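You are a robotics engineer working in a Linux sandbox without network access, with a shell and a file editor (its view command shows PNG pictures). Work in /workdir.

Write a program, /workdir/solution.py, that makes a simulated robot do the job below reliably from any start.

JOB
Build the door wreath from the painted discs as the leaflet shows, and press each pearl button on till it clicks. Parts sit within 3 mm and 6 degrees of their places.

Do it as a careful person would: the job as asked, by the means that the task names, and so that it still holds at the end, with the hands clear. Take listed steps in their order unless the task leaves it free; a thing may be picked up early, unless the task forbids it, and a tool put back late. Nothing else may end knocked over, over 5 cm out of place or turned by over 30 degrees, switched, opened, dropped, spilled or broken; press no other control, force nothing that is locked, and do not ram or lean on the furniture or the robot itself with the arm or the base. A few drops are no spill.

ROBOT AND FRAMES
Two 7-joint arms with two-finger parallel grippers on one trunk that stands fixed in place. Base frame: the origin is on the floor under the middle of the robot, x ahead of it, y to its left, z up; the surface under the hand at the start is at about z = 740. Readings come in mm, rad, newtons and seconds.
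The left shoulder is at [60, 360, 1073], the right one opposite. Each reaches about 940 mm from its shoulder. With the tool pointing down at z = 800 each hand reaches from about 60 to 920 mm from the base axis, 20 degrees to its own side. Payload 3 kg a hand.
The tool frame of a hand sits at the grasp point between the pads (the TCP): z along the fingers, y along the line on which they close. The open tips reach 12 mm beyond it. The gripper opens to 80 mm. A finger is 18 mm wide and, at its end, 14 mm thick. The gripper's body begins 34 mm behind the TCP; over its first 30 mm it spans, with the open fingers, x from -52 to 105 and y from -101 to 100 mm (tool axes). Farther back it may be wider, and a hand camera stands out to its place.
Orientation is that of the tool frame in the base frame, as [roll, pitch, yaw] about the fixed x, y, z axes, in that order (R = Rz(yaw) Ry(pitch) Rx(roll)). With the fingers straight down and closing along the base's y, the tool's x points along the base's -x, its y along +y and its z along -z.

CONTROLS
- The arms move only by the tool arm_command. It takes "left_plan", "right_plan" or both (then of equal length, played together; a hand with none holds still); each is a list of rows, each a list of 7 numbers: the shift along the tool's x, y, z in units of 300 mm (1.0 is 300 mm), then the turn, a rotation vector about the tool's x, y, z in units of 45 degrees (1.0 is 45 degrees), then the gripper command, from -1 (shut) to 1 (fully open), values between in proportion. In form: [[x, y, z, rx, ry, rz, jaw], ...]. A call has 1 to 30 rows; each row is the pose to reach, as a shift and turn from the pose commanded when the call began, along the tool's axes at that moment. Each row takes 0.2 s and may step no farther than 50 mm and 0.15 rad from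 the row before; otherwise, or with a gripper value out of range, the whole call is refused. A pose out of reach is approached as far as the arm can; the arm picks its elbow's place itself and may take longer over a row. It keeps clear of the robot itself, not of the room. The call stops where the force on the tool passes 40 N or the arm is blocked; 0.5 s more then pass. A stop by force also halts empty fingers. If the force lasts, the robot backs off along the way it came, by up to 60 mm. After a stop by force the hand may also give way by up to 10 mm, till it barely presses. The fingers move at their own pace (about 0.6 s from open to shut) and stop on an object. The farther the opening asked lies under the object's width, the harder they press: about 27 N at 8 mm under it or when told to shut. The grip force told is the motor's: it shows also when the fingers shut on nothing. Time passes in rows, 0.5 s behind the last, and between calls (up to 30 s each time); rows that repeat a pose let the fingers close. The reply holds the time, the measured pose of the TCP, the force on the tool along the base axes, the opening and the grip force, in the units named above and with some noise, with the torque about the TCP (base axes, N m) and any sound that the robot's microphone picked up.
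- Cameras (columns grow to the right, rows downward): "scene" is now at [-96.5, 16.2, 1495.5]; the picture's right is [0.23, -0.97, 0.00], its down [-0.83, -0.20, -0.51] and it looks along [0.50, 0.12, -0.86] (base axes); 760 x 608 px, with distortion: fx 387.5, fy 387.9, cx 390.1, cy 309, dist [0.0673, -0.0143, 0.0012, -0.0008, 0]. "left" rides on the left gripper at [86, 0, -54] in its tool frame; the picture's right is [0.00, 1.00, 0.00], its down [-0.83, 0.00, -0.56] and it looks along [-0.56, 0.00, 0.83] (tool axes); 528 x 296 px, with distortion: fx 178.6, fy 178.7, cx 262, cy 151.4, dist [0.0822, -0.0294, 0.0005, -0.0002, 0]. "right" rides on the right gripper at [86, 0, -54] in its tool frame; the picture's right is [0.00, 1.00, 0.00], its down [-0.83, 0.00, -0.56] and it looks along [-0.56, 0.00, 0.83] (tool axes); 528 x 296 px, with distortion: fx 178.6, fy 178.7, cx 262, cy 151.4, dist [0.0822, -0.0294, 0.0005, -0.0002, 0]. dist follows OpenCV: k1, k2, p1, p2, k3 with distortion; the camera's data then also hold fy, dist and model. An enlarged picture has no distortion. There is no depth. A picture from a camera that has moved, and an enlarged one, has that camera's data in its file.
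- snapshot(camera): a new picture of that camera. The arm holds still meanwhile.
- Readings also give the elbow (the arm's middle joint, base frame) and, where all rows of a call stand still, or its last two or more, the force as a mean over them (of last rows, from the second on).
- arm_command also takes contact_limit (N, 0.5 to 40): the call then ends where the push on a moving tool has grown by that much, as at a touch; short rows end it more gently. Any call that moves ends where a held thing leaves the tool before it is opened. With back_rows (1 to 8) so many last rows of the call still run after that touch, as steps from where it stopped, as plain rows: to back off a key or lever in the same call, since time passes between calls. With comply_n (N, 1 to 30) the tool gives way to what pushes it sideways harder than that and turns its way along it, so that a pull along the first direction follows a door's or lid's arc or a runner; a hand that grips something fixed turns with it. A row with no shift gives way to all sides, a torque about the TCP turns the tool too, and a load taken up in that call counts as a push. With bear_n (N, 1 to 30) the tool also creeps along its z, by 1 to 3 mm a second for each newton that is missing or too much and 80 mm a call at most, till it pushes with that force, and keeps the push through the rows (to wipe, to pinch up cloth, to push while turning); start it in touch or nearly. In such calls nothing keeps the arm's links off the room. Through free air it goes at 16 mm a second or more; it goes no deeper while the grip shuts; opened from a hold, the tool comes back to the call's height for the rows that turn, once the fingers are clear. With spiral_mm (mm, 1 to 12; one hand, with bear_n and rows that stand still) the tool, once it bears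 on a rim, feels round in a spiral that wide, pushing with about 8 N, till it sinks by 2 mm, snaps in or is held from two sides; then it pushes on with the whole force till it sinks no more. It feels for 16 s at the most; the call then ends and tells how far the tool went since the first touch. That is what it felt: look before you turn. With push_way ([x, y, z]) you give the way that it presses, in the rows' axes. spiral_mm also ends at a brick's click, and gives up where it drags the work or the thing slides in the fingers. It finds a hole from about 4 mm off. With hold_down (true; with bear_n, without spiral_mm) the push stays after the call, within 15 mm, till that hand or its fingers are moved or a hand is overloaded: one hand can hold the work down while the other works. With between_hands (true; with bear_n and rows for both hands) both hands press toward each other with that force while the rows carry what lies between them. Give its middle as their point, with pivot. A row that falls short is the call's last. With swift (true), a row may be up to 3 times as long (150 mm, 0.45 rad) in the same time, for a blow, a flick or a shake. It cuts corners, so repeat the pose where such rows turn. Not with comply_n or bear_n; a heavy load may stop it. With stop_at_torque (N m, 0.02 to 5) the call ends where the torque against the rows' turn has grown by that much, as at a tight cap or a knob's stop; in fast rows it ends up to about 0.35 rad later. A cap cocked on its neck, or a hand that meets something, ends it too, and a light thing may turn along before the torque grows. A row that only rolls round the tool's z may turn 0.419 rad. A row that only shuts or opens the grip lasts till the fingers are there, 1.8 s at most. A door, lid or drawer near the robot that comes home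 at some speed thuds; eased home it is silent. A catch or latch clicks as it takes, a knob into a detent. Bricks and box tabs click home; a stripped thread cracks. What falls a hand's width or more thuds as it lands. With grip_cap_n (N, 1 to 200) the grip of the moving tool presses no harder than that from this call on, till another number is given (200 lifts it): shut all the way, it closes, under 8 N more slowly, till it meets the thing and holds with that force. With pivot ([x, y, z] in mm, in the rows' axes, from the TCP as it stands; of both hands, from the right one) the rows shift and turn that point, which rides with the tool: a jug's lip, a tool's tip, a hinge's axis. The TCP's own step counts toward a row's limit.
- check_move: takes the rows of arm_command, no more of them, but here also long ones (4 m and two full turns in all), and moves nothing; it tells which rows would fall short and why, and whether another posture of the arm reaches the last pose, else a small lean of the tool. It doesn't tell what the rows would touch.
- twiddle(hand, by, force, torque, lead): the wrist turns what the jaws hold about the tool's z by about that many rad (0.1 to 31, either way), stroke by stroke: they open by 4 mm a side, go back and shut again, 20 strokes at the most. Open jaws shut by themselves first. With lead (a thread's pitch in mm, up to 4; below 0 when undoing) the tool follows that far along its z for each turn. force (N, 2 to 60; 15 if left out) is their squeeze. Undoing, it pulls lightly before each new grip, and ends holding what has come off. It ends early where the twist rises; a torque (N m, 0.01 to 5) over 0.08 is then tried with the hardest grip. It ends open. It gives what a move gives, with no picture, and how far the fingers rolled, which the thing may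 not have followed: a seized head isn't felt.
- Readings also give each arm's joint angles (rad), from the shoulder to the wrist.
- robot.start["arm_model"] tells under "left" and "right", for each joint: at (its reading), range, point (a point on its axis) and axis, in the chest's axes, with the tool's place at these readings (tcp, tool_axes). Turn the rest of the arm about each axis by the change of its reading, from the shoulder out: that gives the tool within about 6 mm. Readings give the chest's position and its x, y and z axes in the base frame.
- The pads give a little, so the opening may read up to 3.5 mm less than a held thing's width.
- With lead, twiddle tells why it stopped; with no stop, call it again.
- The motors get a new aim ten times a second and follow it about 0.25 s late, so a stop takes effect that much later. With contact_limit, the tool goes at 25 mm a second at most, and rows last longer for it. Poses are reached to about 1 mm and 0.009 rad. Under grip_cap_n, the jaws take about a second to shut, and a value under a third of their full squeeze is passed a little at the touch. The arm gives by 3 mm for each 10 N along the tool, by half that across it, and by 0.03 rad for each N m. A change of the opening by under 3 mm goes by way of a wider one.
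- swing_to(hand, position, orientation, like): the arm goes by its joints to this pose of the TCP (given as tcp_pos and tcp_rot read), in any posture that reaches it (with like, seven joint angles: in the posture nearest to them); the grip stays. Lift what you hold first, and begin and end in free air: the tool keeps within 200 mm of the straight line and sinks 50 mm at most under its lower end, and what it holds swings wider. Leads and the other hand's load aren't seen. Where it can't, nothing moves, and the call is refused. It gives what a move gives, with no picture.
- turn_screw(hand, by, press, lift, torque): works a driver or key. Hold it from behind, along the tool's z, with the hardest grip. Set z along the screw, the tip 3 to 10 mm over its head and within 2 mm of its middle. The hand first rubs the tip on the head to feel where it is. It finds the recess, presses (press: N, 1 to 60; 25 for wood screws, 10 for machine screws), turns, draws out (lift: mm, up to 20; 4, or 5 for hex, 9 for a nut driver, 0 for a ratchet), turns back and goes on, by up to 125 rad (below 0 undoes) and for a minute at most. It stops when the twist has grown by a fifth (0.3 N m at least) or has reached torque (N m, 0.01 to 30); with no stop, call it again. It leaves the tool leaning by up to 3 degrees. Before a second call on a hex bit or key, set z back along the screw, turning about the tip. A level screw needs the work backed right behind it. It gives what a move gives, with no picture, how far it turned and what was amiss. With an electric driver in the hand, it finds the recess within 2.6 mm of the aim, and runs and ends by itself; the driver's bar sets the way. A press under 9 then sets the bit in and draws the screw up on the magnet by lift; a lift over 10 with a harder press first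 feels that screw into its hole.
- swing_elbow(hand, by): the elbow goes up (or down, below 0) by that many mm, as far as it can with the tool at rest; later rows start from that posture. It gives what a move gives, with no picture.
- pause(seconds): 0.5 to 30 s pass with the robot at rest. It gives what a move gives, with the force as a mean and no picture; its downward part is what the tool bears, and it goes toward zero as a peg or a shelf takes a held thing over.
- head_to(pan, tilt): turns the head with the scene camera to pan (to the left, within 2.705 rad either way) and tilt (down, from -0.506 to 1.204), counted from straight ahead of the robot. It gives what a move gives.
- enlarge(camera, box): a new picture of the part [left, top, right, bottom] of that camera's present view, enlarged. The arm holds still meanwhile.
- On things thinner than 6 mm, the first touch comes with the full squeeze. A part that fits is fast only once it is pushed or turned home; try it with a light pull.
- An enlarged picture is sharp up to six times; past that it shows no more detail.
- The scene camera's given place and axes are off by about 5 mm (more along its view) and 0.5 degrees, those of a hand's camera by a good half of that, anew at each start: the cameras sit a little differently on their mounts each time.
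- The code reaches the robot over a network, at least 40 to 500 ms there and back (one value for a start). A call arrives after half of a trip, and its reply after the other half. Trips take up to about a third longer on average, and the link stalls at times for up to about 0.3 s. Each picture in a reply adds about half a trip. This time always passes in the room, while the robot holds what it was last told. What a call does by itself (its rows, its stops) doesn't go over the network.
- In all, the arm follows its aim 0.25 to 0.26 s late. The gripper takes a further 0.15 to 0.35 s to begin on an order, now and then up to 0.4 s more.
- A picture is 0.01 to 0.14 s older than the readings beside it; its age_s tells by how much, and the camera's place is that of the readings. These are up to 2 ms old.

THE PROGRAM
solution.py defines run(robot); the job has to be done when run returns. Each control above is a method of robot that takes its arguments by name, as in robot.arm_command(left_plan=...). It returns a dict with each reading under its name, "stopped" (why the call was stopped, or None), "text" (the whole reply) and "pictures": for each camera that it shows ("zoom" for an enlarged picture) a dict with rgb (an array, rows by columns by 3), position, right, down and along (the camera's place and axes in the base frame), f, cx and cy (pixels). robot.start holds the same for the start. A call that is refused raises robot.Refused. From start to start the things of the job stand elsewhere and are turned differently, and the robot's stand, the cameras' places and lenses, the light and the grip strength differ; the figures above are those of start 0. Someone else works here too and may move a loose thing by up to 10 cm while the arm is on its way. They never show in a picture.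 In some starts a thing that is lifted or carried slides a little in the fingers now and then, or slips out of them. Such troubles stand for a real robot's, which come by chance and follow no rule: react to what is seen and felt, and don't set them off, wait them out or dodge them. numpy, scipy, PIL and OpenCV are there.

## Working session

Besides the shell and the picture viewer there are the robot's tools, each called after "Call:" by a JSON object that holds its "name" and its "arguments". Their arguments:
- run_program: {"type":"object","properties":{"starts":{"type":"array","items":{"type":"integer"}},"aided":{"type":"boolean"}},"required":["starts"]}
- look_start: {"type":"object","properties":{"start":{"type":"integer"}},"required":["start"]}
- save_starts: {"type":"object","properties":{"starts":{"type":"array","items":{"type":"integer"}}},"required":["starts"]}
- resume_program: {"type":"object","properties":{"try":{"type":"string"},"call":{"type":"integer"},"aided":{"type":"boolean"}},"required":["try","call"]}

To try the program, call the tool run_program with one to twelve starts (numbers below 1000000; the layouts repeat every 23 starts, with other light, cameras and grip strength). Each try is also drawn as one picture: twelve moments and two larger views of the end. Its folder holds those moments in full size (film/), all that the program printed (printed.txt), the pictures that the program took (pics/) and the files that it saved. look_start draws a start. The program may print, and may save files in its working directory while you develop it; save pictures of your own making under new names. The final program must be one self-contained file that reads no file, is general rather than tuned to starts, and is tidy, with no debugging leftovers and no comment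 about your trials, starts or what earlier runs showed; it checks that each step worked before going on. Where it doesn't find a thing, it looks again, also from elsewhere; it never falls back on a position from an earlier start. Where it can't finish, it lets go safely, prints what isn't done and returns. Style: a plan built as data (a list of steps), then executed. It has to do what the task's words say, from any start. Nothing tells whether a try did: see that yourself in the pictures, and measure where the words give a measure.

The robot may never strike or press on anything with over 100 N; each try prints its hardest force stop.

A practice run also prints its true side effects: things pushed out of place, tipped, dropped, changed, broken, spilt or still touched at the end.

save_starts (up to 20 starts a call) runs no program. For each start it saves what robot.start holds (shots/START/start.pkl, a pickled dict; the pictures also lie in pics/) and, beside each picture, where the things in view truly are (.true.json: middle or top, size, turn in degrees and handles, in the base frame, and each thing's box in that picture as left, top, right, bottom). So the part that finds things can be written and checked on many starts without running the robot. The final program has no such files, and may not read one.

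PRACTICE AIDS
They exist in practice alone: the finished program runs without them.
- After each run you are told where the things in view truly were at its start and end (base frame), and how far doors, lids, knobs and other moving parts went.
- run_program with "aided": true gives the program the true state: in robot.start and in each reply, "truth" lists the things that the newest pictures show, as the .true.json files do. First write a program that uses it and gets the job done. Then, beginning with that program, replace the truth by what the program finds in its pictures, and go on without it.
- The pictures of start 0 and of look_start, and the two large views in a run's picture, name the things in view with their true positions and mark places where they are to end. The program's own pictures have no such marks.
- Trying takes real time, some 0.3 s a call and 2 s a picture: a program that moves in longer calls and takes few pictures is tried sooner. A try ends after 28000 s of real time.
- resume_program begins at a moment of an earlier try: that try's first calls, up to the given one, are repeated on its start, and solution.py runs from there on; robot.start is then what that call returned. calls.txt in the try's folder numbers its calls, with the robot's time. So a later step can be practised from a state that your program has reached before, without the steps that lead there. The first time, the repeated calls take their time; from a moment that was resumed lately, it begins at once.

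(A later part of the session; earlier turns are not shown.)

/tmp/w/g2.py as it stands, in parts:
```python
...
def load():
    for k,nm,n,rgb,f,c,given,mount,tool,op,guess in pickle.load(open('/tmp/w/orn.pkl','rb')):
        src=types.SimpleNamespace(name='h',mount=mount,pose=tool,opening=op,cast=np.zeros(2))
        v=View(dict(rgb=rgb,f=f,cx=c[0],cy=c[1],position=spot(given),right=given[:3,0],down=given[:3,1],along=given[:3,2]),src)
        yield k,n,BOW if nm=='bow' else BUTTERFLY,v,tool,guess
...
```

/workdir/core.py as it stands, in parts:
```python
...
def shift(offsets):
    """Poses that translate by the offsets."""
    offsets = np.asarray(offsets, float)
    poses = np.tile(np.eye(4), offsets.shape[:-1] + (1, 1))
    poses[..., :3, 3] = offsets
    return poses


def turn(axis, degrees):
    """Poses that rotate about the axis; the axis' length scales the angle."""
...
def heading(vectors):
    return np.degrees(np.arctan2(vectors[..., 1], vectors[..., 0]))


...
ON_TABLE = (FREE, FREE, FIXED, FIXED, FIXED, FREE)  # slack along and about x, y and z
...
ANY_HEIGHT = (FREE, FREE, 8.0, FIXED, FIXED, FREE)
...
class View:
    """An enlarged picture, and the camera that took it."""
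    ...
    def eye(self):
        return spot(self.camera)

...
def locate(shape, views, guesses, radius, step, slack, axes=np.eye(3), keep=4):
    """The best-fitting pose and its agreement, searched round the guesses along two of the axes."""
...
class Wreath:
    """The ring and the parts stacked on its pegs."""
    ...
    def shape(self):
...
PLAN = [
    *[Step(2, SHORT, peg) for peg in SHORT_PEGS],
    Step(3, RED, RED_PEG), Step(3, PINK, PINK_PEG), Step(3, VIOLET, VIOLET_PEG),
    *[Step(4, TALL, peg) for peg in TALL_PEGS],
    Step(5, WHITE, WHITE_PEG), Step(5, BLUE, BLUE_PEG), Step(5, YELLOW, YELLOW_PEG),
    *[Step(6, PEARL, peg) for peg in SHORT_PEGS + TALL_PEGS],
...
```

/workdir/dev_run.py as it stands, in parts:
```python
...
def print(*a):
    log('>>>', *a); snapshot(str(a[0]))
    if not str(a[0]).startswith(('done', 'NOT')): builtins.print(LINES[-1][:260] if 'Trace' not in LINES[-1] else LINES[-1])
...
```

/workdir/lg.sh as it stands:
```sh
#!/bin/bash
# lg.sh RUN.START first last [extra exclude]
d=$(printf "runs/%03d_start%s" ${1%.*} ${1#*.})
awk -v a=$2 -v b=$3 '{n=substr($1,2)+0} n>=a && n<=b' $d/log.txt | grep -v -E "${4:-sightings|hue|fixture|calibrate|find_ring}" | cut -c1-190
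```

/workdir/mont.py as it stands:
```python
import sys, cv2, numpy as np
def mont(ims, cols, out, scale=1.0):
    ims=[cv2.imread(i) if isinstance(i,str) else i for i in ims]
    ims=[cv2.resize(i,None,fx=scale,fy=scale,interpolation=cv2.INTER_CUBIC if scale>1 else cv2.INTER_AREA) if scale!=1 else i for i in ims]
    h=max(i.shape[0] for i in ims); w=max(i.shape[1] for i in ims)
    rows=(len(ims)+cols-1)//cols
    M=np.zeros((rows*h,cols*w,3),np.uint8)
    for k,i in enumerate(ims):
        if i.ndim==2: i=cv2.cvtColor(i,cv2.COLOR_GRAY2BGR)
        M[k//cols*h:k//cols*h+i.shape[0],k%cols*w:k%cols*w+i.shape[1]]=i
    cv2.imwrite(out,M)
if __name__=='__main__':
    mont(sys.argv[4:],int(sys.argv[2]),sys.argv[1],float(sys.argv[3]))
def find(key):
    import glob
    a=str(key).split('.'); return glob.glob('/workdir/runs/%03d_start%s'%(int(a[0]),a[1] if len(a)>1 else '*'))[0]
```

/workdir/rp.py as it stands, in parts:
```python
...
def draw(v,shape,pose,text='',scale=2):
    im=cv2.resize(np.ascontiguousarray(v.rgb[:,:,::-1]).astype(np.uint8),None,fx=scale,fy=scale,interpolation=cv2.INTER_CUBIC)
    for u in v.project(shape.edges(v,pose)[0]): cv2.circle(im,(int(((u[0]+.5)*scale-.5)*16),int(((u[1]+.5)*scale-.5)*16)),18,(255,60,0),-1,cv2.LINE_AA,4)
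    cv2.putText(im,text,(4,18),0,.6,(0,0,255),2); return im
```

```bash
cd /workdir; n=$(grep ">>> done" runs/019_start102/log.txt | tail -1 | sed 's/\[\([0-9]*\).*/\1/'); ./lg.sh 19.102 $n $((n+110))
```

```text
[318 438s]    seat_gap  moved [-0.6  0.1  1.5] turn 0.3 fit 0.62
[318 438s] >>> done: picture 4, tall spacer at -150 degrees from the hanger
[318 438s]    choose tall spacer at [608.5 -14.9 750.9] tilt 90: right direct False cost 2.0 width 29.9 play 4 tool [608.5 -14.9 762.5 -32.2  -0.   -0. ] SLIDE [-24.7  24.7   0. ] (1.2 cpu)
[320 443s]    measure tall spacer right 1 [607.9 -14.7 750.9] tilt 90 fit 0.60 
[322 449s]    measure tall spacer right 2 [608.  -14.8 750.9] tilt 90 fit 0.70 
[322 449s]    choose tall spacer at [608.  -14.8 750.9] tilt 90: right direct False cost 3.1 width 29.8 play 4 tool [608.  -14.8 762.5 -32.2  -0.   -0. ] SLIDE [-24.7  24.7   0. ] (0.6 cpu)
[324 456s]    confirm tall spacer moved [-0.1  0.4 -0. ] turn 0.0 fit 0.67
[326 460s]    touch left 0.0 off [ 0.3 -0.6 -0.2] limit 6 force [0.0, 0.3, -0.3] (0.0 cpu)
[328 468s]    touch left 0.0 off [-0.4  0.2 -0.8] limit 8 force [0.5, -0.1, -0.1] (0.0 cpu)
[330 472s]    choose tall spacer at [583.2  10.3 750.9] tilt 90: right direct False cost 70.1 width 28.0 play 5.5 tool [583.2  10.3 760.9 -30.3  -0.   -0. ] (0.4 cpu)
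[332 474s]    measure tall spacer right 1 [584.6  10.6 750.9] tilt 90 fit 0.74 
[334 478s]    measure tall spacer right 2 [584.5  10.3 750.9] tilt 90 fit 0.71 
[334 478s]    choose tall spacer at [584.5  10.3 750.9] tilt 90: right direct False cost 71.2 width 28.0 play 5.5 tool [584.5  10.3 754.9 -35.1  -0.   -0. ] (0.2 cpu)
[336 483s]    confirm tall spacer moved [ 0.1  0.2 -0. ] turn 0.0 fit 0.74
[338 487s]    touch left 0.0 off [ 0.1 -0.2  0.2] limit 6 force [-0.6, -0.4, 0.6] (0.0 cpu)
[341 491s]    pick width 27.6 held [-0.   0.   4.2] lean 90 (0.0 cpu)
[341 491s] put_down right
[343 497s]    touch left 4.2 off [0.4 0.1 4.2] limit 3 force [-0.2, 0.3, 0.6] (0.0 cpu)
[345 501s]    put_down [592.8   1.9 751.2] tool [592.4   1.4 790.3 -34.1   0.   -2.5] (0.4 cpu)
[345 501s]    choose tall spacer at [592.8   1.9 751.2] tilt 90: right direct False cost 70.1 width 28.0 play 5.5 tool [592.8   1.9 761.2 -33.9  -0.1  -0. ] (0.4 cpu)
[347 503s]    measure tall spacer right 1 [593.4   1.5 750.9] tilt 90 fit 0.76 
[349 508s]    measure tall spacer right 2 [593.2   0.9 750.9] tilt 90 fit 0.64 
[349 508s]    choose tall spacer at [593.2   0.9 750.9] tilt 90: right direct False cost 71.6 width 28.0 play 5.5 tool [593.2   0.9 760.9 -33.9   0.    0. ] (0.2 cpu)
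[351 514s]    confirm tall spacer moved [-0.3  0.5 -0. ] turn 0.0 fit 0.74
[353 518s]    touch left 0.0 off [-0.1 -0.2  0. ] limit 6 force [-0.4, -0.1, 0.3] (0.0 cpu)
[356 522s]    pick width 27.6 held [-0.1  0.   9.7] lean 90 (0.0 cpu)
[356 522s] put_down right
[358 529s]    touch left 4.1 off [0.4 0.5 4.1] limit 3 force [1.0, 0.6, 0.3] (0.0 cpu)
[360 532s]    put_down [592.8   2.3 751. ] tool [592.3   1.6 795.9 -34.4   0.    0.2] (0.4 cpu)
[360 532s]    choose tall spacer at [592.8   2.3 751. ] tilt 90: right direct False cost 70.1 width 28.0 play 5.5 tool [592.8   2.3 761.  -34.6   0.1  -0. ] (0.4 cpu)
[362 534s]    measure tall spacer right 1 [592.6   2.2 750.9] tilt 90 fit 0.76 
[364 540s]    measure tall spacer right 2 [592.7   2.  750.9] tilt 90 fit 0.75 
[364 540s]    choose tall spacer at [592.7   2.  750.9] tilt 90: right direct False cost 71.6 width 28.0 play 5.5 tool [592.7   2.  754.9 -34.5  -0.    0. ] (0.2 cpu)
[366 545s]    confirm tall spacer moved [ 0.   0.5 -0. ] turn 0.0 fit 0.72
[368 549s]    touch left 0.0 off [-0.2 -0.2 -0.2] limit 6 force [0.5, 0.3, 0.0] (0.0 cpu)
[371 554s]    pick width 28.1 held [-0.1  0.   3.9] lean 90 (0.0 cpu)
[371 554s] put_down right
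[373 560s]    touch left 4.0 off [-0.3 -0.6  4. ] limit 3 force [0.9, -0.1, 0.4] (0.0 cpu)
[375 563s]    put_down [592.1   1.2 751. ] tool [592.3   1.5 789.8 -34.3  -0.4   0. ] (0.3 cpu)
[375 563s]    choose tall spacer at [592.1   1.2 751. ] tilt 90: right direct False cost 70.1 width 28.0 play 5.5 tool [592.1   1.2 761.  -34.3  -0.1   0. ] (0.4 cpu)
[377 565s]    measure tall spacer right 1 [592.3   1.2 750.9] tilt 90 fit 0.74 
[379 571s]    measure tall spacer right 2 [592.3   1.1 750.9] tilt 90 fit 0.74 
[379 571s]    choose tall spacer at [592.3   1.1 750.9] tilt 90: right direct False cost 71.6 width 28.0 play 5.5 tool [592.3   1.1 754.9 -34.4  -0.    0. ] (0.2 cpu)
[381 576s]    confirm tall spacer moved [-2.6  0.2 -0. ] turn 0.0 fit 0.55
[383 580s]    touch left 0.0 off [-0.2  0.4 -0.2] limit 6 force [0.2, -0.4, 0.2] (0.0 cpu)
[386 585s]    pick width 28.1 held [-0.2  0.   3.8] lean 90 (0.0 cpu)
[386 585s] put_down right
[388 591s]    touch left 3.7 off [ 0.2 -0.4  3.7] limit 3 force [-0.3, 0.9, 0.7] (0.0 cpu)
[390 594s]    put_down [592.6   1.4 750.7] tool [592.    1.5 789.1 -34.4   0.    0.1] (0.3 cpu)
[390 594s]    choose tall spacer at [592.6   1.4 750.7] tilt 90: right direct False cost 70.1 width 28.0 play 5.5 tool [592.6   1.4 760.7 -34.5  -0.1   0. ] (0.4 cpu)
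[392 596s]    measure tall spacer right 1 [595.4   1.5 750.9] tilt 90 fit 0.76 
[394 602s]    measure tall spacer right 2 [595.4   1.3 750.9] tilt 90 fit 0.74 
[394 602s]    choose tall spacer at [595.4   1.3 750.9] tilt 90: right direct False cost 71.6 width 28.0 play 5.5 tool [595.4   1.3 754.9 -33.9  -0.   -0. ] (0.3 cpu)
[396 608s]    confirm tall spacer moved [-0.2  0.2 -0. ] turn 0.0 fit 0.72
[398 612s]    touch left 0.0 off [-0.1  0.2 -0.1] limit 6 force [-0.5, -0.6, -0.5] (0.0 cpu)
[401 616s]    pick width 27.7 held [-0.   0.   4.2] lean 90 (0.0 cpu)
[401 616s] put_down right
[403 622s]    touch left 4.0 off [-0.1 -0.6  4. ] limit 3 force [1.0, -0.8, 0.5] (0.0 cpu)
[405 625s]    put_down [592.3   1.2 750.9] tool [592.1   1.4 790.1 -34.4  -0.1   0.1] (0.3 cpu)
[405 625s]    choose tall spacer at [592.3   1.2 750.9] tilt 90: right direct False cost 70.1 width 28.0 play 5.5 tool [592.3   1.2 760.9 -34.6  -0.1   0. ] (0.5 cpu)
[407 628s]    measure tall spacer right 1 [593.1  -3.7 750.9] tilt 90 fit 0.74 
[409 633s]    measure tall spacer right 2 [593.2  -3.8 750.9] tilt 90 fit 0.76 
[409 633s]    choose tall spacer at [593.2  -3.8 750.9] tilt 90: right direct False cost 71.6 width 28.0 play 5.5 tool [593.2  -3.8 760.9 -33.9   0.   -0. ] (0.2 cpu)
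[411 639s]    confirm tall spacer moved [ 0.1  0.3 -0. ] turn 0.0 fit 0.73
[413 643s]    touch left 0.0 off [-0.1 -0.5 -0.1] limit 6 force [0.3, 0.1, 0.0] (0.0 cpu)
[416 647s]    pick width 27.5 held [-0.2  0.  10. ] lean 90 (0.0 cpu)
[416 647s] put_down right
[418 653s]    touch left 4.3 off [0.1 0.4 4.3] limit 3 force [0.2, -0.4, 1.0] (0.0 cpu)
[420 656s]    put_down [592.4   2.2 751.2] tool [591.6   1.5 796.7 -34.2  -0.2  -5.4] (0.3 cpu)
[420 656s]    choose tall spacer at [592.4   2.2 751.2] tilt 90: right direct False cost 65.6 width 21.8 play 2.5 tool [589.7  -4.6 761.5  57.9  14.1 -14.7] (0.4 cpu)
[422 658s]    measure tall spacer right 1 [593.3   2.1 750.9] tilt 90 fit 0.75 
[424 664s]    measure tall spacer right 2 [593.3   1.9 750.9] tilt 90 fit 0.75 
[424 664s]    choose tall spacer at [593.3   1.9 750.9] tilt 90: right direct False cost 71.6 width 28.0 play 5.5 tool [593.3   1.9 754.9 -34.4  -0.    0. ] (0.2 cpu)
[426 670s]    confirm tall spacer moved [-2.6  0.3 -0. ] turn 0.0 fit 0.55
[428 674s]    touch left 0.0 off [-0.3  0.4  0.5] limit 6 force [-0.2, 0.2, 0.2] (0.0 cpu)
```

```bash
cd /workdir; cat runs/018_start105/pics/005_zoom.json | head -c 700; echo; python3 - <<'E'
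import json,glob,numpy as np
for s in (105,106):
    L=[]
    for f in sorted(glob.glob(f'/workdir/runs/018_start{s}/pics/*_zoom.json')):
        d=json.load(open(f))
        if d['position'][2]>1400: L.append((int(f.split('/')[-1].split('_')[0]),round(d.get('f',d.get('fx',0)))))
    print(s,len(L),[x for i,x in enumerate(L) if x[1]<1000])
E
wc -l runs/018_start10[56]/calls.txt; ls runs/018_start105/pics | tail -2; ls runs/018_start105/pics | wc -l
```

```text
{"position": [-86.9, 15.7, 1506.6], "right": [0.1993, -0.9799, 0.0], "down": [-0.7566, -0.1539, -0.6355], "along": [0.6227, 0.1267, -0.7721], "f": 314.5, "cx": 387.5, "cy": 308.8, "age_s": 0.042}
105 194 [(5, 314), (8, 314), (14, 314), (19, 942), (77, 314), (81, 942), (348, 314), (352, 942), (629, 314), (635, 314), (641, 314), (647, 314), (654, 314), (661, 314), (669, 314), (673, 942), (691, 314), (697, 314), (704, 314), (711, 314), (717, 314), (723, 314), (731, 314), (736, 942), (754, 314), (760, 314), (767, 314), (773, 314), (779, 314), (786, 314), (794, 314), (799, 942), (820, 314), (826, 314), (833, 314), (839, 314), (845, 314)]
106 76 [(5, 364), (8, 364), (15, 364), (20, 981), (68, 364), (72, 977), (539, 364), (543, 977)]
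  819 runs/018_start105/calls.txt
  584 runs/018_start106/calls.txt
 1403 total
881_zoom.json
881_zoom.png
778
```

```bash
cd /workdir; cat > /tmp/w/pv.py <<'E'
import sys; sys.path.insert(0,'/workdir')
from rp import *
import json
def pic(d,n):
    p=json.load(open(f'/workdir/runs/{d}/pics/{n:03d}_zoom.json')); p['rgb']=cv2.imread(f'/workdir/runs/{d}/pics/{n:03d}_zoom.png')[:,:,::-1].copy()
    return View(p,types.SimpleNamespace(name='scene',mount=np.eye(4),pose=None,opening=None,cast=np.zeros(2)))
def wreath(i):
    w=Wreath(None)
    for s in PLAN[:i]: w.stacks[s.peg].append(s.kind)
    return w
E
cat > /tmp/w/r1.py <<'E'
from pv import *
ims=[]
for n,i in ((78,0),(349,9),(630,18),(670,18),(800,18),(795,18)):
    v=pic('018_start105',n); w=wreath(i); sh=w.shape()
    if v.focal<400: continue
    g=shift((613,294,740))@turn(Z,2)
    p,_=locate(sh,[v],[g],20,4,ANY_HEIGHT)
    R=[locate(sh,[v],[p@turn(Z,y)],8,4,ON_TABLE) for y in range(0,360,60)]
    print(n,v.focal,[(round(heading(r[0][:3,0])),round(r[1],2)) for r in R])
    ims.append(draw(v,sh,R[0][0],str(n),1))
cv2.imwrite('/workdir/v/a.png',np.hstack(ims[1:3]))
ims=[cv2.imread(f'/workdir/runs/018_start105/pics/{n:03d}_zoom.png') for n in range(330,352) if glob.glob(f'/workdir/runs/018_start105/pics/{n:03d}_zoom.png')]
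print([n for n in range(330,352) if glob.glob(f'/workdir/runs/018_start105/pics/{n:03d}_zoom.png')])
ims=[cv2.resize(i,(422,237)) for i in ims]; ims+=[ims[0]*0]*(-len(ims)%4)
cv2.imwrite('/workdir/v/b.png',np.vstack([np.hstack(ims[i:i+4]) for i in range(0,len(ims),4)]))
E
cd /tmp/w; python3 r1.py
```

```text
78 1260.1 [(2, np.float64(0.81)), (62, np.float64(0.62)), (122, np.float64(0.7)), (-178, np.float64(0.66)), (-118, np.float64(0.7)), (-58, np.float64(0.64))]
349 1259.5 [(1, np.float64(0.4)), (61, np.float64(0.29)), (121, np.float64(0.38)), (-178, np.float64(0.29)), (-119, np.float64(0.68)), (-59, np.float64(0.27))]
630 1259.5 [(0, np.float64(0.75)), (61, np.float64(0.34)), (120, np.float64(0.71)), (-179, np.float64(0.3)), (-120, np.float64(0.72)), (-59, np.float64(0.28))]
670 1259.5 [(0, np.float64(0.75)), (61, np.float64(0.34)), (120, np.float64(0.71)), (-179, np.float64(0.3)), (-120, np.float64(0.72)), (-59, np.float64(0.29))]
800 1807.1 [(0, np.float64(0.78)), (61, np.float64(0.34)), (120, np.float64(0.74)), (-180, np.float64(0.36)), (-120, np.float64(0.74)), (-59, np.float64(0.36))]
795 1259.5 [(0, np.float64(0.75)), (61, np.float64(0.34)), (120, np.float64(0.72)), (-179, np.float64(0.3)), (-120, np.float64(0.72)), (-59, np.float64(0.29))]
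[330, 335, 337, 348, 349, 350, 351]
```

View /workdir/v/a.png

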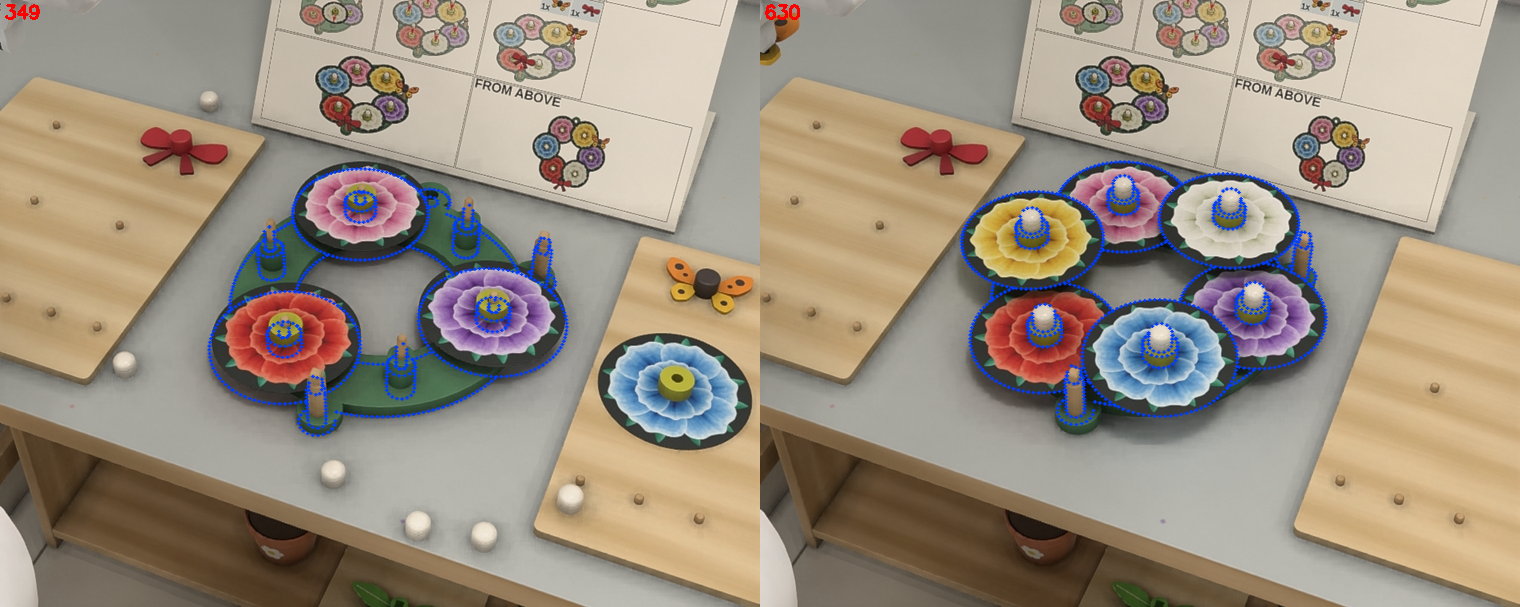

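View /workdir/v/b.png

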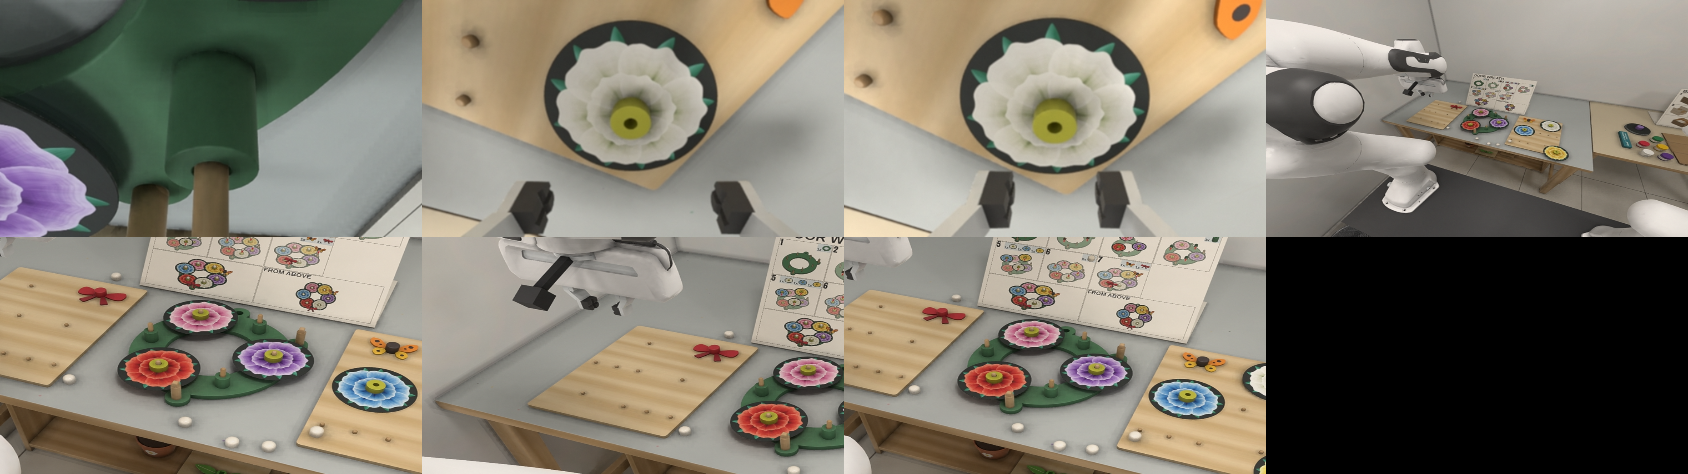

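```bash
cd /workdir; python3 - <<'E'
import glob
for s,lo,hi in ((105,328,349),(106,520,540)):
    pics=sorted(int(f.split('/')[-1][:3]) for f in glob.glob(f'runs/018_start{s}/pics/*_zoom.png'))
    calls=[l.split() for l in open(f'runs/018_start{s}/calls.txt')]
    E=[c for c in calls if c[3]=='enlarge']; print(len(pics),len(E))
    m={int(c[0]):p for c,p in zip(E,pics)}
    a=min(k for k in m if m[k]>=lo); b=max(k for k in m if m[k]<=hi)
    print(s,' '.join(f"{c[0]}:{c[1]}:{c[3][:5]}{m.get(int(c[0]),'')}" for c in calls[a-1:b]))
E
cat > /tmp/w/show.py <<'E'
def run(robot):
    print(robot.start.get('text')[:900])
E
cp /tmp/w/show.py solution.py
```

```text
386 386
105 287:451.2:enlar329 288:451.6:enlar330 289:457.1:arm_c 290:458.6:swing 291:459.9:swing 292:464.1:arm_c 293:464.3:enlar335 294:467.2:arm_c 295:467.4:enlar337 296:469.1:arm_c 297:471.2:arm_c 298:472.4:arm_c 299:473.9:arm_c 300:476.1:arm_c 301:476.9:arm_c 302:478.2:arm_c 303:480.3:arm_c 304:484.2:arm_c 305:484.4:enlar348 306:484.7:enlar349
217 217
106 470:899.1:enlar522 471:906.7:arm_c 472:907.2:enlar524 473:909.2:arm_c 474:911.7:arm_c 475:913.3:arm_c 476:915.0:arm_c 477:917.2:arm_c 478:922.1:arm_c 479:923.2:arm_c 480:925.2:arm_c 481:927.6:arm_c 482:931.0:arm_c 483:932.7:swing 484:934.4:swing 485:938.2:arm_c 486:939.6:swing 487:940.1:enlar539 488:940.7:enlar540
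```

Call:
{"name": "resume_program", "arguments": {"try": "018_start105", "call": 299}}

```text
start 105: the program ran to its end; ended at 469 s after 0 calls; force stops 0; side effects: wr disc5 is still touched; picture: runs/020_start105/film.png
truly, at the start (base frame, mm): wreath ring middle [613.0, 288.0, 772.0], turned -88.0 degrees; short spacer middle [590.0, 720.0, 755.0], turned 67.0 degrees; violet flower disc middle [503.0, 670.0, 756.0], turned -90.0 degrees; tall spacer middle [591.0, -209.0, 754.0], turned -54.0 degrees; yellow flower disc middle [463.0, -146.0, 756.0], turned 33.0 degrees; short spacer middle [454.0, 806.0, 746.0], turned -76.0 degrees; pink flower disc middle [606.0, 540.0, 756.0], turned 10.0 degrees; tall spacer middle [655.0, -250.0, 754.0], turned 8.0 degrees; blue flower disc middle [606.0, 40.0, 756.0], turned 60.0 degrees; short spacer middle [499.0, 551.0, 755.0], turned -44.0 degrees; red flower disc middle [747.0, 777.0, 752.0], turned -136.0 degrees; tall spacer middle [606.0, -49.0, 763.0], turned -90.0 degrees; white flower disc middle [709.0, -90.0, 756.0], turned 160.0 degrees; wooden bow middle [716.0, 540.0, 758.0], turned -90.0 degrees; wooden butterfly middle [727.0, 40.0, 758.0], turned -90.0 degrees; pearl button middle [466.0, 455.0, 748.0], turned -48.0 degrees
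truly, at the end (base frame, mm): wreath ring middle [613.0, 289.0, 772.0], turned -88.0 degrees; short spacer middle [696.0, 345.0, 760.0], turned 7.0 degrees; violet flower disc middle [616.0, 196.0, 773.0], turned -60.0 degrees; tall spacer middle [611.0, 391.0, 768.0], turned 106.0 degrees; yellow flower disc middle [463.0, -146.0, 756.0], turned 33.0 degrees; pink flower disc middle [697.0, 344.0, 773.0], turned -51.0 degrees; tall spacer middle [699.0, 246.0, 768.0], turned -28.0 degrees; blue flower disc middle [606.0, 40.0, 756.0], turned 60.0 degrees; short spacer middle [528.0, 340.0, 760.0], turned -38.0 degrees; red flower disc middle [528.0, 339.0, 773.0], turned -150.0 degrees; tall spacer middle [530.0, 242.0, 768.0], turned -112.0 degrees; white flower disc middle [708.0, -91.0, 770.0], turned 160.0 degrees; wooden bow middle [716.0, 540.0, 758.0], turned -90.0 degrees; wooden butterfly middle [727.0, 40.0, 758.0], turned -90.0 degrees; pearl button middle [466.0, 455.0, 748.0], turned -48.0 degrees; pearl button middle [469.0, 87.0, 757.0], turned 117.0 degrees
clock: 469.1
left_tcp_pos: [420.1, 480.2, 1092.9]
left_tcp_rot: [-3.14, -0.002, 3.14]
left_wrist_force: [0.2, -0.2, -0.2]
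left_torque: [-0.03, -0.03, 0.02]
left_gripper_width: 32.2
left_gripper_force: 0.1
left_joint angles: [-0.325, -0.538, 0.002, 2.541, 0.003, 1.14, -0.325]
left_elbow: [-29.2, 330.0, 1389.4]
right_tcp_pos: [708.3, -91.0, 777.6]
right_tcp_rot: [-3.14, 0.0, 2.227]
right_wrist_force: [-0.3, -0.9, 0.3]
right_torque: [0.02, 0.01, 0.0]
right_gripper_width: 25.6
right_gripper_force: 21.7
right_joint angles: [0.215, 0.887, 0.213, 1.527, -0.241, 0.754, 1.443]
right_elbow: [345.7, -281.3, 1211.6]
right joints allow a turn about the tool's z of: [1.047, -5.411]
chest position: [0.0, 0.1, 1072.9]
chest axes: [[1.0, 0.0, 0.0], [0.0, 1.0, 0.0], [0.0, 0.0, 1.0]]
head pan, tilt: [0.389, 0.791]
```

Call:
{"name": "resume_program", "arguments": {"try": "018_start106", "call": 478}}

```text
start 106: the program ran to its end; ended at 901 s after 0 calls; force stops 0; side effects: wr button0 on the floor; wr button1 is still touched; picture: runs/021_start106/film.png
truly, at the start (base frame, mm): wreath ring middle [595.0, 154.0, 772.0], turned -88.0 degrees; short spacer middle [520.0, 645.0, 746.0], turned 104.0 degrees; violet flower disc middle [503.0, 520.0, 756.0], turned -90.0 degrees; tall spacer middle [803.0, -114.0, 754.0], turned 68.0 degrees; yellow flower disc middle [503.0, -240.0, 756.0], turned -40.0 degrees; short spacer middle [504.0, 375.0, 755.0], turned -92.0 degrees; pink flower disc middle [606.0, 390.0, 756.0], turned 10.0 degrees; tall spacer middle [606.0, -243.0, 763.0], turned -90.0 degrees; blue flower disc middle [606.0, -110.0, 756.0], turned 60.0 degrees; short spacer middle [684.0, 659.0, 746.0], turned -112.0 degrees; red flower disc middle [709.0, 520.0, 756.0], turned 110.0 degrees; tall spacer middle [545.0, -351.0, 754.0], turned -179.0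 degrees; white flower disc middle [767.0, -310.0, 755.0], turned 37.0 degrees; wooden bow middle [716.0, 390.0, 758.0], turned -90.0 degrees; wooden butterfly middle [740.0, -86.0, 758.0], turned 87.0 degrees; pearl button middle [414.0, 420.0, 748.0], turned 123.0 degrees
truly, at the end (base frame, mm): wreath ring middle [545.0, 126.0, 772.0], turned -86.0 degrees; short spacer middle [627.0, 185.0, 760.0], turned -17.0 degrees; violet flower disc middle [552.0, 33.0, 773.0], turned 140.0 degrees; tall spacer middle [463.0, 76.0, 768.0], turned 57.0 degrees; yellow flower disc middle [503.0, -240.0, 756.0], turned -40.0 degrees; short spacer middle [457.0, 174.0, 760.0], turned -116.0 degrees; pink flower disc middle [627.0, 185.0, 773.0], turned -30.0 degrees; tall spacer middle [606.0, -243.0, 763.0], turned -90.0 degrees; blue flower disc middle [606.0, -110.0, 756.0], turned 60.0 degrees; short spacer middle [551.0, 33.0, 760.0], turned 157.0 degrees; red flower disc middle [457.0, 174.0, 773.0], turned 142.0 degrees; tall spacer middle [545.0, -351.0, 754.0], turned -179.0 degrees; white flower disc middle [767.0, -310.0, 755.0], turned 37.0 degrees; wooden bow middle [716.0, 390.0, 758.0], turned -90.0 degrees; wooden butterfly middle [740.0, -86.0, 758.0], turned 87.0 degrees; pearl button middle [168.0, -25.0, 8.0], turned -99.0 degrees
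clock: 900.8
left_tcp_pos: [620.2, 79.0, 843.2]
left_tcp_rot: [-3.14, -0.611, 0.81]
left_wrist_force: [0.3, -0.1, 0.6]
left_mean force: [-0.14, 0.36, 0.01]
left_torque: [-0.02, -0.01, -0.01]
left_gripper_width: 17.0
left_gripper_force: 25.7
left_joint angles: [0.998, 0.611, -0.464, 1.97, -0.623, 0.616, -1.196]
left_elbow: [222.6, 178.5, 1289.3]
right_tcp_pos: [420.2, -479.5, 1092.8]
right_tcp_rot: [3.141, 0.0, 3.14]
right_wrist_force: [0.6, -0.3, -0.1]
right_mean force: [0.17, 0.11, 0.11]
right_torque: [0.02, -0.02, 0.02]
right_gripper_width: 28.0
right_gripper_force: 0.1
right_joint angles: [-0.316, -0.539, -0.003, 2.545, -0.002, 1.136, -0.318]
right_elbow: [-26.4, -331.0, 1385.7]
left joints allow a turn about the tool's z of: [2.618, -4.363]
chest position: [0.0, -0.0, 1073.1]
chest axes: [[1.0, 0.0, 0.0], [0.0, 1.0, 0.0], [0.0, 0.0, 1.0]]
head pan, tilt: [0.201, 0.836]
```

```bash
cd /workdir && cat mk.sh && ./mk.sh && wc -l src/*.py solution.py && cat ed.py && cat dev_run.py
```

```text
#!/bin/bash
# usage: mk.sh [dev files...]   builds core.py and solution.py
cd /workdir; cat src/[a-z]_*.py > core.py; cat core.py "$@" > solution.py; python3 -m py_compile solution.py
   105 src/a_geometry.py
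   194 src/b_shapes.py
   236 src/c_vision.py
   242 src/d_world.py
   395 src/e_hands.py
   153 src/f_finding.py
   335 src/g_survey.py
   237 src/h_planning.py
   292 src/i_builder.py
  2189 solution.py
  4378 total
import glob
def sub(key, old, new):
    path=glob.glob(f'/workdir/src/{key}_*.py')[0] if len(key)==1 else key
    s=open(path).read(); assert s.count(old)==1, (path, s.count(old), old); open(path,'w').write(s.replace(old,new))
def between(key, a, b, new):
    path=glob.glob(f'/workdir/src/{key}_*.py')[0] if len(key)==1 else key
    s=open(path).read(); assert s.count(a)==1,(s.count(a),a); i=s.index(a); j=s.index(b,i) if b else len(s); open(path,'w').write(s[:i]+new+s[j:])

# ======================================================================== development only
import pickle, time, traceback, sys, os, builtins
np.set_printoptions(precision=1, suppress=True, linewidth=220)
TRUTH = {}; SPY = [None]; OVER = []; LINES = []
def log(*a):
    line = '[%d %.0fs] ' % (SPY[0].n, SPY[0].clock) + ' '.join(str(x) for x in a); LINES.append(line)
def print(*a):
    log('>>>', *a); snapshot(str(a[0]))
    if not str(a[0]).startswith(('done', 'NOT')): builtins.print(LINES[-1][:260] if 'Trace' not in LINES[-1] else LINES[-1])
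class Spy:
    def __init__(s, robot):
        s.robot = robot; s.start = robot.start; s.Refused = robot.Refused; s.n = 0; s.clock = 0; s.log = []; s.pics = 0; s.things = []; s.note(robot.start)
    def note(s, r):
        t = r.get('truth'); t = t['things'] if isinstance(t, dict) else t
        if t: s.things = t
    def __getattr__(s, name):
        f = getattr(s.robot, name)
        def call(**k):
            try: r = f(**k)
            except s.Refused as e:
                s.log.append((name, k, str(e))); log('REFUSED', name, e); raise
            s.n += 1; s.clock = r.get('clock', s.clock); s.note(r); s.pics += len(r.get('pictures', {}))
            c = dict(r); c['pictures'] = {n: {**p, 'rgb': cv2.imencode('.png', p['rgb'])[1]} for n, p in r.get('pictures', {}).items()}
            s.log.append((name, k, c))
            if r.get('stopped') and 'as much as was asked' not in r['stopped']: log('STOPPED', r['stopped'])
            if 'heard' in r.get('text', ''): log('HEARD', r['text'][r['text'].index('heard'):][:60].split('\n')[0])
            return r
        return call
def near_truth(p):
    if not SPY[0].things: return ''
    t = min(SPY[0].things, key=lambda t: norm(t['centre'] - p)); d = p - t['centre']
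    return 'TRUE %s err %s tilt %s' % (t['name'], d, t['tilt']) if norm(d) < 30 else 'true?'
def overlay(v, shape, pose, text):
    im = np.ascontiguousarray(v.rgb[:, :, ::-1]).astype(np.uint8)
    for u in v.project(shape.edges(v, pose)[0]): cv2.circle(im, (int(u[0] * 16), int(u[1] * 16)), 14, (255, 0, 0), -1, cv2.LINE_AA, 4)
    cv2.putText(im, text, (4, 18), 0, .6, (0, 0, 255), 2)
    OVER.append((SPY[0].n, text, cv2.imencode('.jpg', im)[1]))
_locate = locate; FITS = []; WORLDS = []; B = [None]
_vinit = View.__init__
def vinit(s, *a): _vinit(s, *a); s.n = SPY[0].n
View.__init__ = vinit
def true_part(kind, p):
    word = kind.name.split()[0]; T = [t for t in SPY[0].things if word in t['name'] and norm(t['centre'] - p) < 25]
    return min(T, key=lambda t: norm(t['centre'] - p)) if T else None
def locate(shape, views, guesses, *a, **k):
    pose, fit = _locate(shape, views, guesses, *a, **k); f = sys._getframe(1); who = f.f_code.co_name
    kind = [k for k in KINDS if k.shape is shape]; nm = kind[0].name if kind else ''
    if who == 'locate_part': return pose, fit
    FITS.append((who, nm, [v.n for v in views], guesses[0], pose, fit))
    if who == 'check_grip':
        h = f.f_locals['hand']; a, b = h.held, Part(kind[0], inv(h.pose) @ pose); t = true_part(kind[0], placed(h.pose, a.middle[None])[0])
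        log('  ', who, nm, 'was', a.middle, 'moved', b.middle - a.middle, 'turned', np.degrees(rotation_vector(b.pose @ inv(a.pose))), 'fit %.2f' % fit, 'w', h.opening,
            'TRUE moved %s tilt %s (%.0f)' % (placed(inv(h.pose), np.array([t['centre']], float))[0] - a.middle, t['tilt'], tilt(pose)) if t else '')
    elif who in ('check_peg', 'confirm', 'seat_gap', 'track_wreath'):
        if who == 'track_wreath': guesses = guesses[4:]
        log('  ', who, nm, 'moved', spot(pose) - spot(guesses[0]), 'turn %.1f' % np.degrees(norm(rotation_vector(inv(guesses[0]) @ pose))), 'fit %.2f' % fit)
    else: log('  ', who, nm, spot(pose), 'yaw %.1f fit %.2f' % (heading(pose[:3, 0]), fit))
    overlay(views[-1], shape, pose, '%d %s %s %.2f' % (SPY[0].n, who, nm, fit))
    return pose, fit
_examine = Surveyor.examine
def examine(s, kind, views, point, *a, **k):
    part = _examine(s, kind, views, point, *a, **k); who = sys._getframe(1).f_code.co_name
    log('  ', who, kind.name, views[-1].source.name, len(views), part.middle, 'tilt %.0f fit %.2f' % (tilt(part.pose), part.fit), near_truth(part.middle))
    FITS.append((who, kind.name, [v.n for v in views], point, part.pose, part.fit))
    for v in views: overlay(v, kind.shape, part.pose, '%d %s %s %.2f' % (SPY[0].n, who, kind.name, part.fit))
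    return part
Surveyor.examine = examine
def snapshot(why):
    b = B[0]; w = b.world
    if w.table is None: return
    WORLDS.append(dict(n=SPY[0].n, why=why, table=w.table, leaflet=w.leaflet, boards=dict(w.boards), ring=w.wreath.pose, doubt=w.doubt,
        stacks=[[k.name for k in w.wreath.stacks[p]] for p in PEGS], parts=[(p.kind.name, p.pose, p.fit) for p in w.parts],
        held=[h.held and (h.held.kind.name, h.held.pose) for h in b.hands], mishaps=[list(h.mishaps) for h in b.hands]))
_binit = Builder.__init__
def binit(s, robot): B[0] = s; _binit(s, robot)
Builder.__init__ = binit
_choose = Planner.choose
def choose(*a, **k): snapshot('choose'); return _choose(*a, **k)
Planner.choose = choose
def trace(cls, name, before=None, after=None):
    f = getattr(cls, name)
    def g(*a, **k):
        if before: log(name, before(*a, **k))
        t = time.process_time(); r = f(*a, **k)
        if after: log('  ', name, after(r, *a, **k), '(%.1f cpu)' % (time.process_time() - t))
        return r
    setattr(cls, name, g)
trace(Hand, 'touch', after=lambda r, h, goal, n, **k: 'left %.1f off %s limit %s force %s' % (r, spot(h.pose) - spot(goal), n, SPY[0].log[-1][2][h.name + '_wrist_force']))
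trace(Hand, 'calibrate', after=lambda r, h, p: '%s %s %s %s' % (h.name, spot(h.mount), np.degrees(rotation_vector(h.mount)), near_truth(p.middle)))
trace(Surveyor, 'survey', before=lambda s: '', after=lambda r, s: 'missing %s' % [(k.name, s.world.missing(k)) for k in KINDS if s.world.missing(k)])
trace(Planner, 'choose', after=lambda g, s, part, *a, **k: '%s at %s tilt %.0f: ' % (part.kind.name, part.middle, tilt(part.pose)) + ('None' if g is None else '%s direct %s cost %.1f width %.1f play %s tool %s%s%s' % (g.hand.name, g.direct, g.cost, g.width, g.play, g.hand.coordinates(part.pose @ inv(g.hold)), ' CRAMPED' * bool(g.cramped), '' if g.slide is None else ' SLIDE %s' % g.slide)))
trace(Builder, 'pick', after=lambda r, s, part, g: 'width %s held %s lean %.0f' % (g.hand.opening, g.hand.held.middle, 180 - tilt(g.hand.held.pose)))
trace(Builder, 'put_down', before=lambda s, h, p: h.name, after=lambda r, s, h, p: '%s tool %s' % (s.world.parts[-1].middle, h.coordinates(h.pose)))
trace(Builder, 'slide_on', before=lambda s, h, tool, p: '%s %s' % (h.name, h.coordinates(tool)))
trace(Hand, 'recover', before=lambda h: h.name)
trace(Builder, 'push_home', before=lambda s, h, k, p, gap: gap)
_hue = Surveyor.petal_hue
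def petal_hue(part, view):
    r = _hue(part, view); line = '   hue %.2f %.2f cast %.2f %.2f %s' % (*r, *view.source.cast, near_truth(part.middle))
    if not any(l.endswith(line) for l in LINES[-8:]): log(line)
    return r
Surveyor.petal_hue = staticmethod(petal_hue)
DROP = [0.0]; RNG = [None]; FATE = {}
_traverse = Hand.traverse
def traverse(h, path):
    if h.held and DROP[0]:
        if id(h.held) not in FATE: FATE[id(h.held)] = (h.held, RNG[0].random() < DROP[0] * (1.5 if h.held.kind in (PEARL, TALL, BOW, BUTTERFLY) else 0.8))
        if FATE[id(h.held)][1]:
            k = int(np.ceil(len(path) * RNG[0].random() ** 0.5)); log('FORCED DROP', h.held.kind.name, k, len(path), spot(path[k - 1]), 'from ring %.0f' % norm((spot(path[k - 1]) - spot(h.world.wreath.pose))[:2]))
            if k > 3: _traverse(h, path[:k - 3]) if k > 6 else h.follow(path[:k - 3])
            part = list(path[max(k - 3, 0):k + 1]); part += [part[-1]] * 3
            steps = inv(h.aim) @ np.array(part); jaws = [-1 if i < min(k, 3) - 2 else (h.opening + 10) / 40 - 1 for i in range(len(part))]
            h.read(h.robot.arm_command(**{h.name + '_plan': np.c_[spot(steps) / 300, rotation_vector(steps) / (np.pi / 4), jaws].tolist()})); h.aim = h.pose
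            h.robot.pause(seconds=1.5)
            raise Setback('FORCED')
    return _traverse(h, path)
Hand.traverse = traverse
_survey = Surveyor.survey
class GiveUp(Exception): pass
FAILS = [0]
def survey(s):
    _survey(s); w = s.world; gone = [k for k in KINDS if w.missing(k)]
    FAILS[0] = FAILS[0] + 1 if gone else 0
    if gone:
        T = [t for t in ALL.values() if any(k.name.split()[0] in t['name'] for k in gone)]
        print('MISSED', [k.name for k in gone], [(t['name'], t['centre'], t['tilt']) for t in SPY[0].things if any(k.name.split()[0] in t['name'] for k in gone)])
    if FAILS[0] >= GIVEUP[0]:
        if DROP[0] and all(k in (PEARL, BOW, BUTTERFLY) for k in gone):
            for k in gone: k.count -= w.missing(k)
        else: raise GiveUp
ALL = {}; GIVEUP = [3]
Surveyor.survey = survey
_carry = Builder.carry_out
def carry_out(s, step):
    left = step.kind.count - sum(st.count(step.kind) for st in s.world.wreath.stacks.values())
    return True if DROP[0] and left <= 0 else _carry(s, step)
Builder.carry_out = carry_out
_advance = Builder.advance
def advance(s, step):
    if DROP[0] and step.kind.count - sum(st.count(step.kind) for st in s.world.wreath.stacks.values()) <= 0: raise Skip
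    return _advance(s, step)
class Skip(Exception): pass
Builder.advance = advance
def carry_out2(s, step):
    try: return carry_out(s, step)
    except Skip: return True
Builder.carry_out = carry_out2
_run = run
def run(robot):
    RNG[0] = np.random.default_rng(int(abs(robot.start['left_tcp_pos'][0] * 1000 + robot.start['right_tcp_pos'][1] * 10)))
    robot = SPY[0] = Spy(robot); t = time.time(); c = time.process_time()
    try: _run(robot)
    except Exception: print(traceback.format_exc()[-1200:])
    builtins.print('END calls %d pics %d robot %.0fs real %.0fs cpu %.0fs done %d' % (robot.n, robot.pics, robot.clock, time.time() - t, time.process_time() - c, sum('>>> done' in l for l in LINES)))
    open('log.txt', 'w').write('\n'.join(LINES) + '\n')
    if not os.environ.get('REPLAY'): pickle.dump(dict(start=robot.start, log=robot.log, fits=FITS, worlds=WORLDS, mounts={c.name: c.mount for c in [B[0].surveyor.head, *B[0].hands]}), open('rec.pkl', 'wb'))
    pickle.dump(OVER, open('over.pkl', 'wb'))
```

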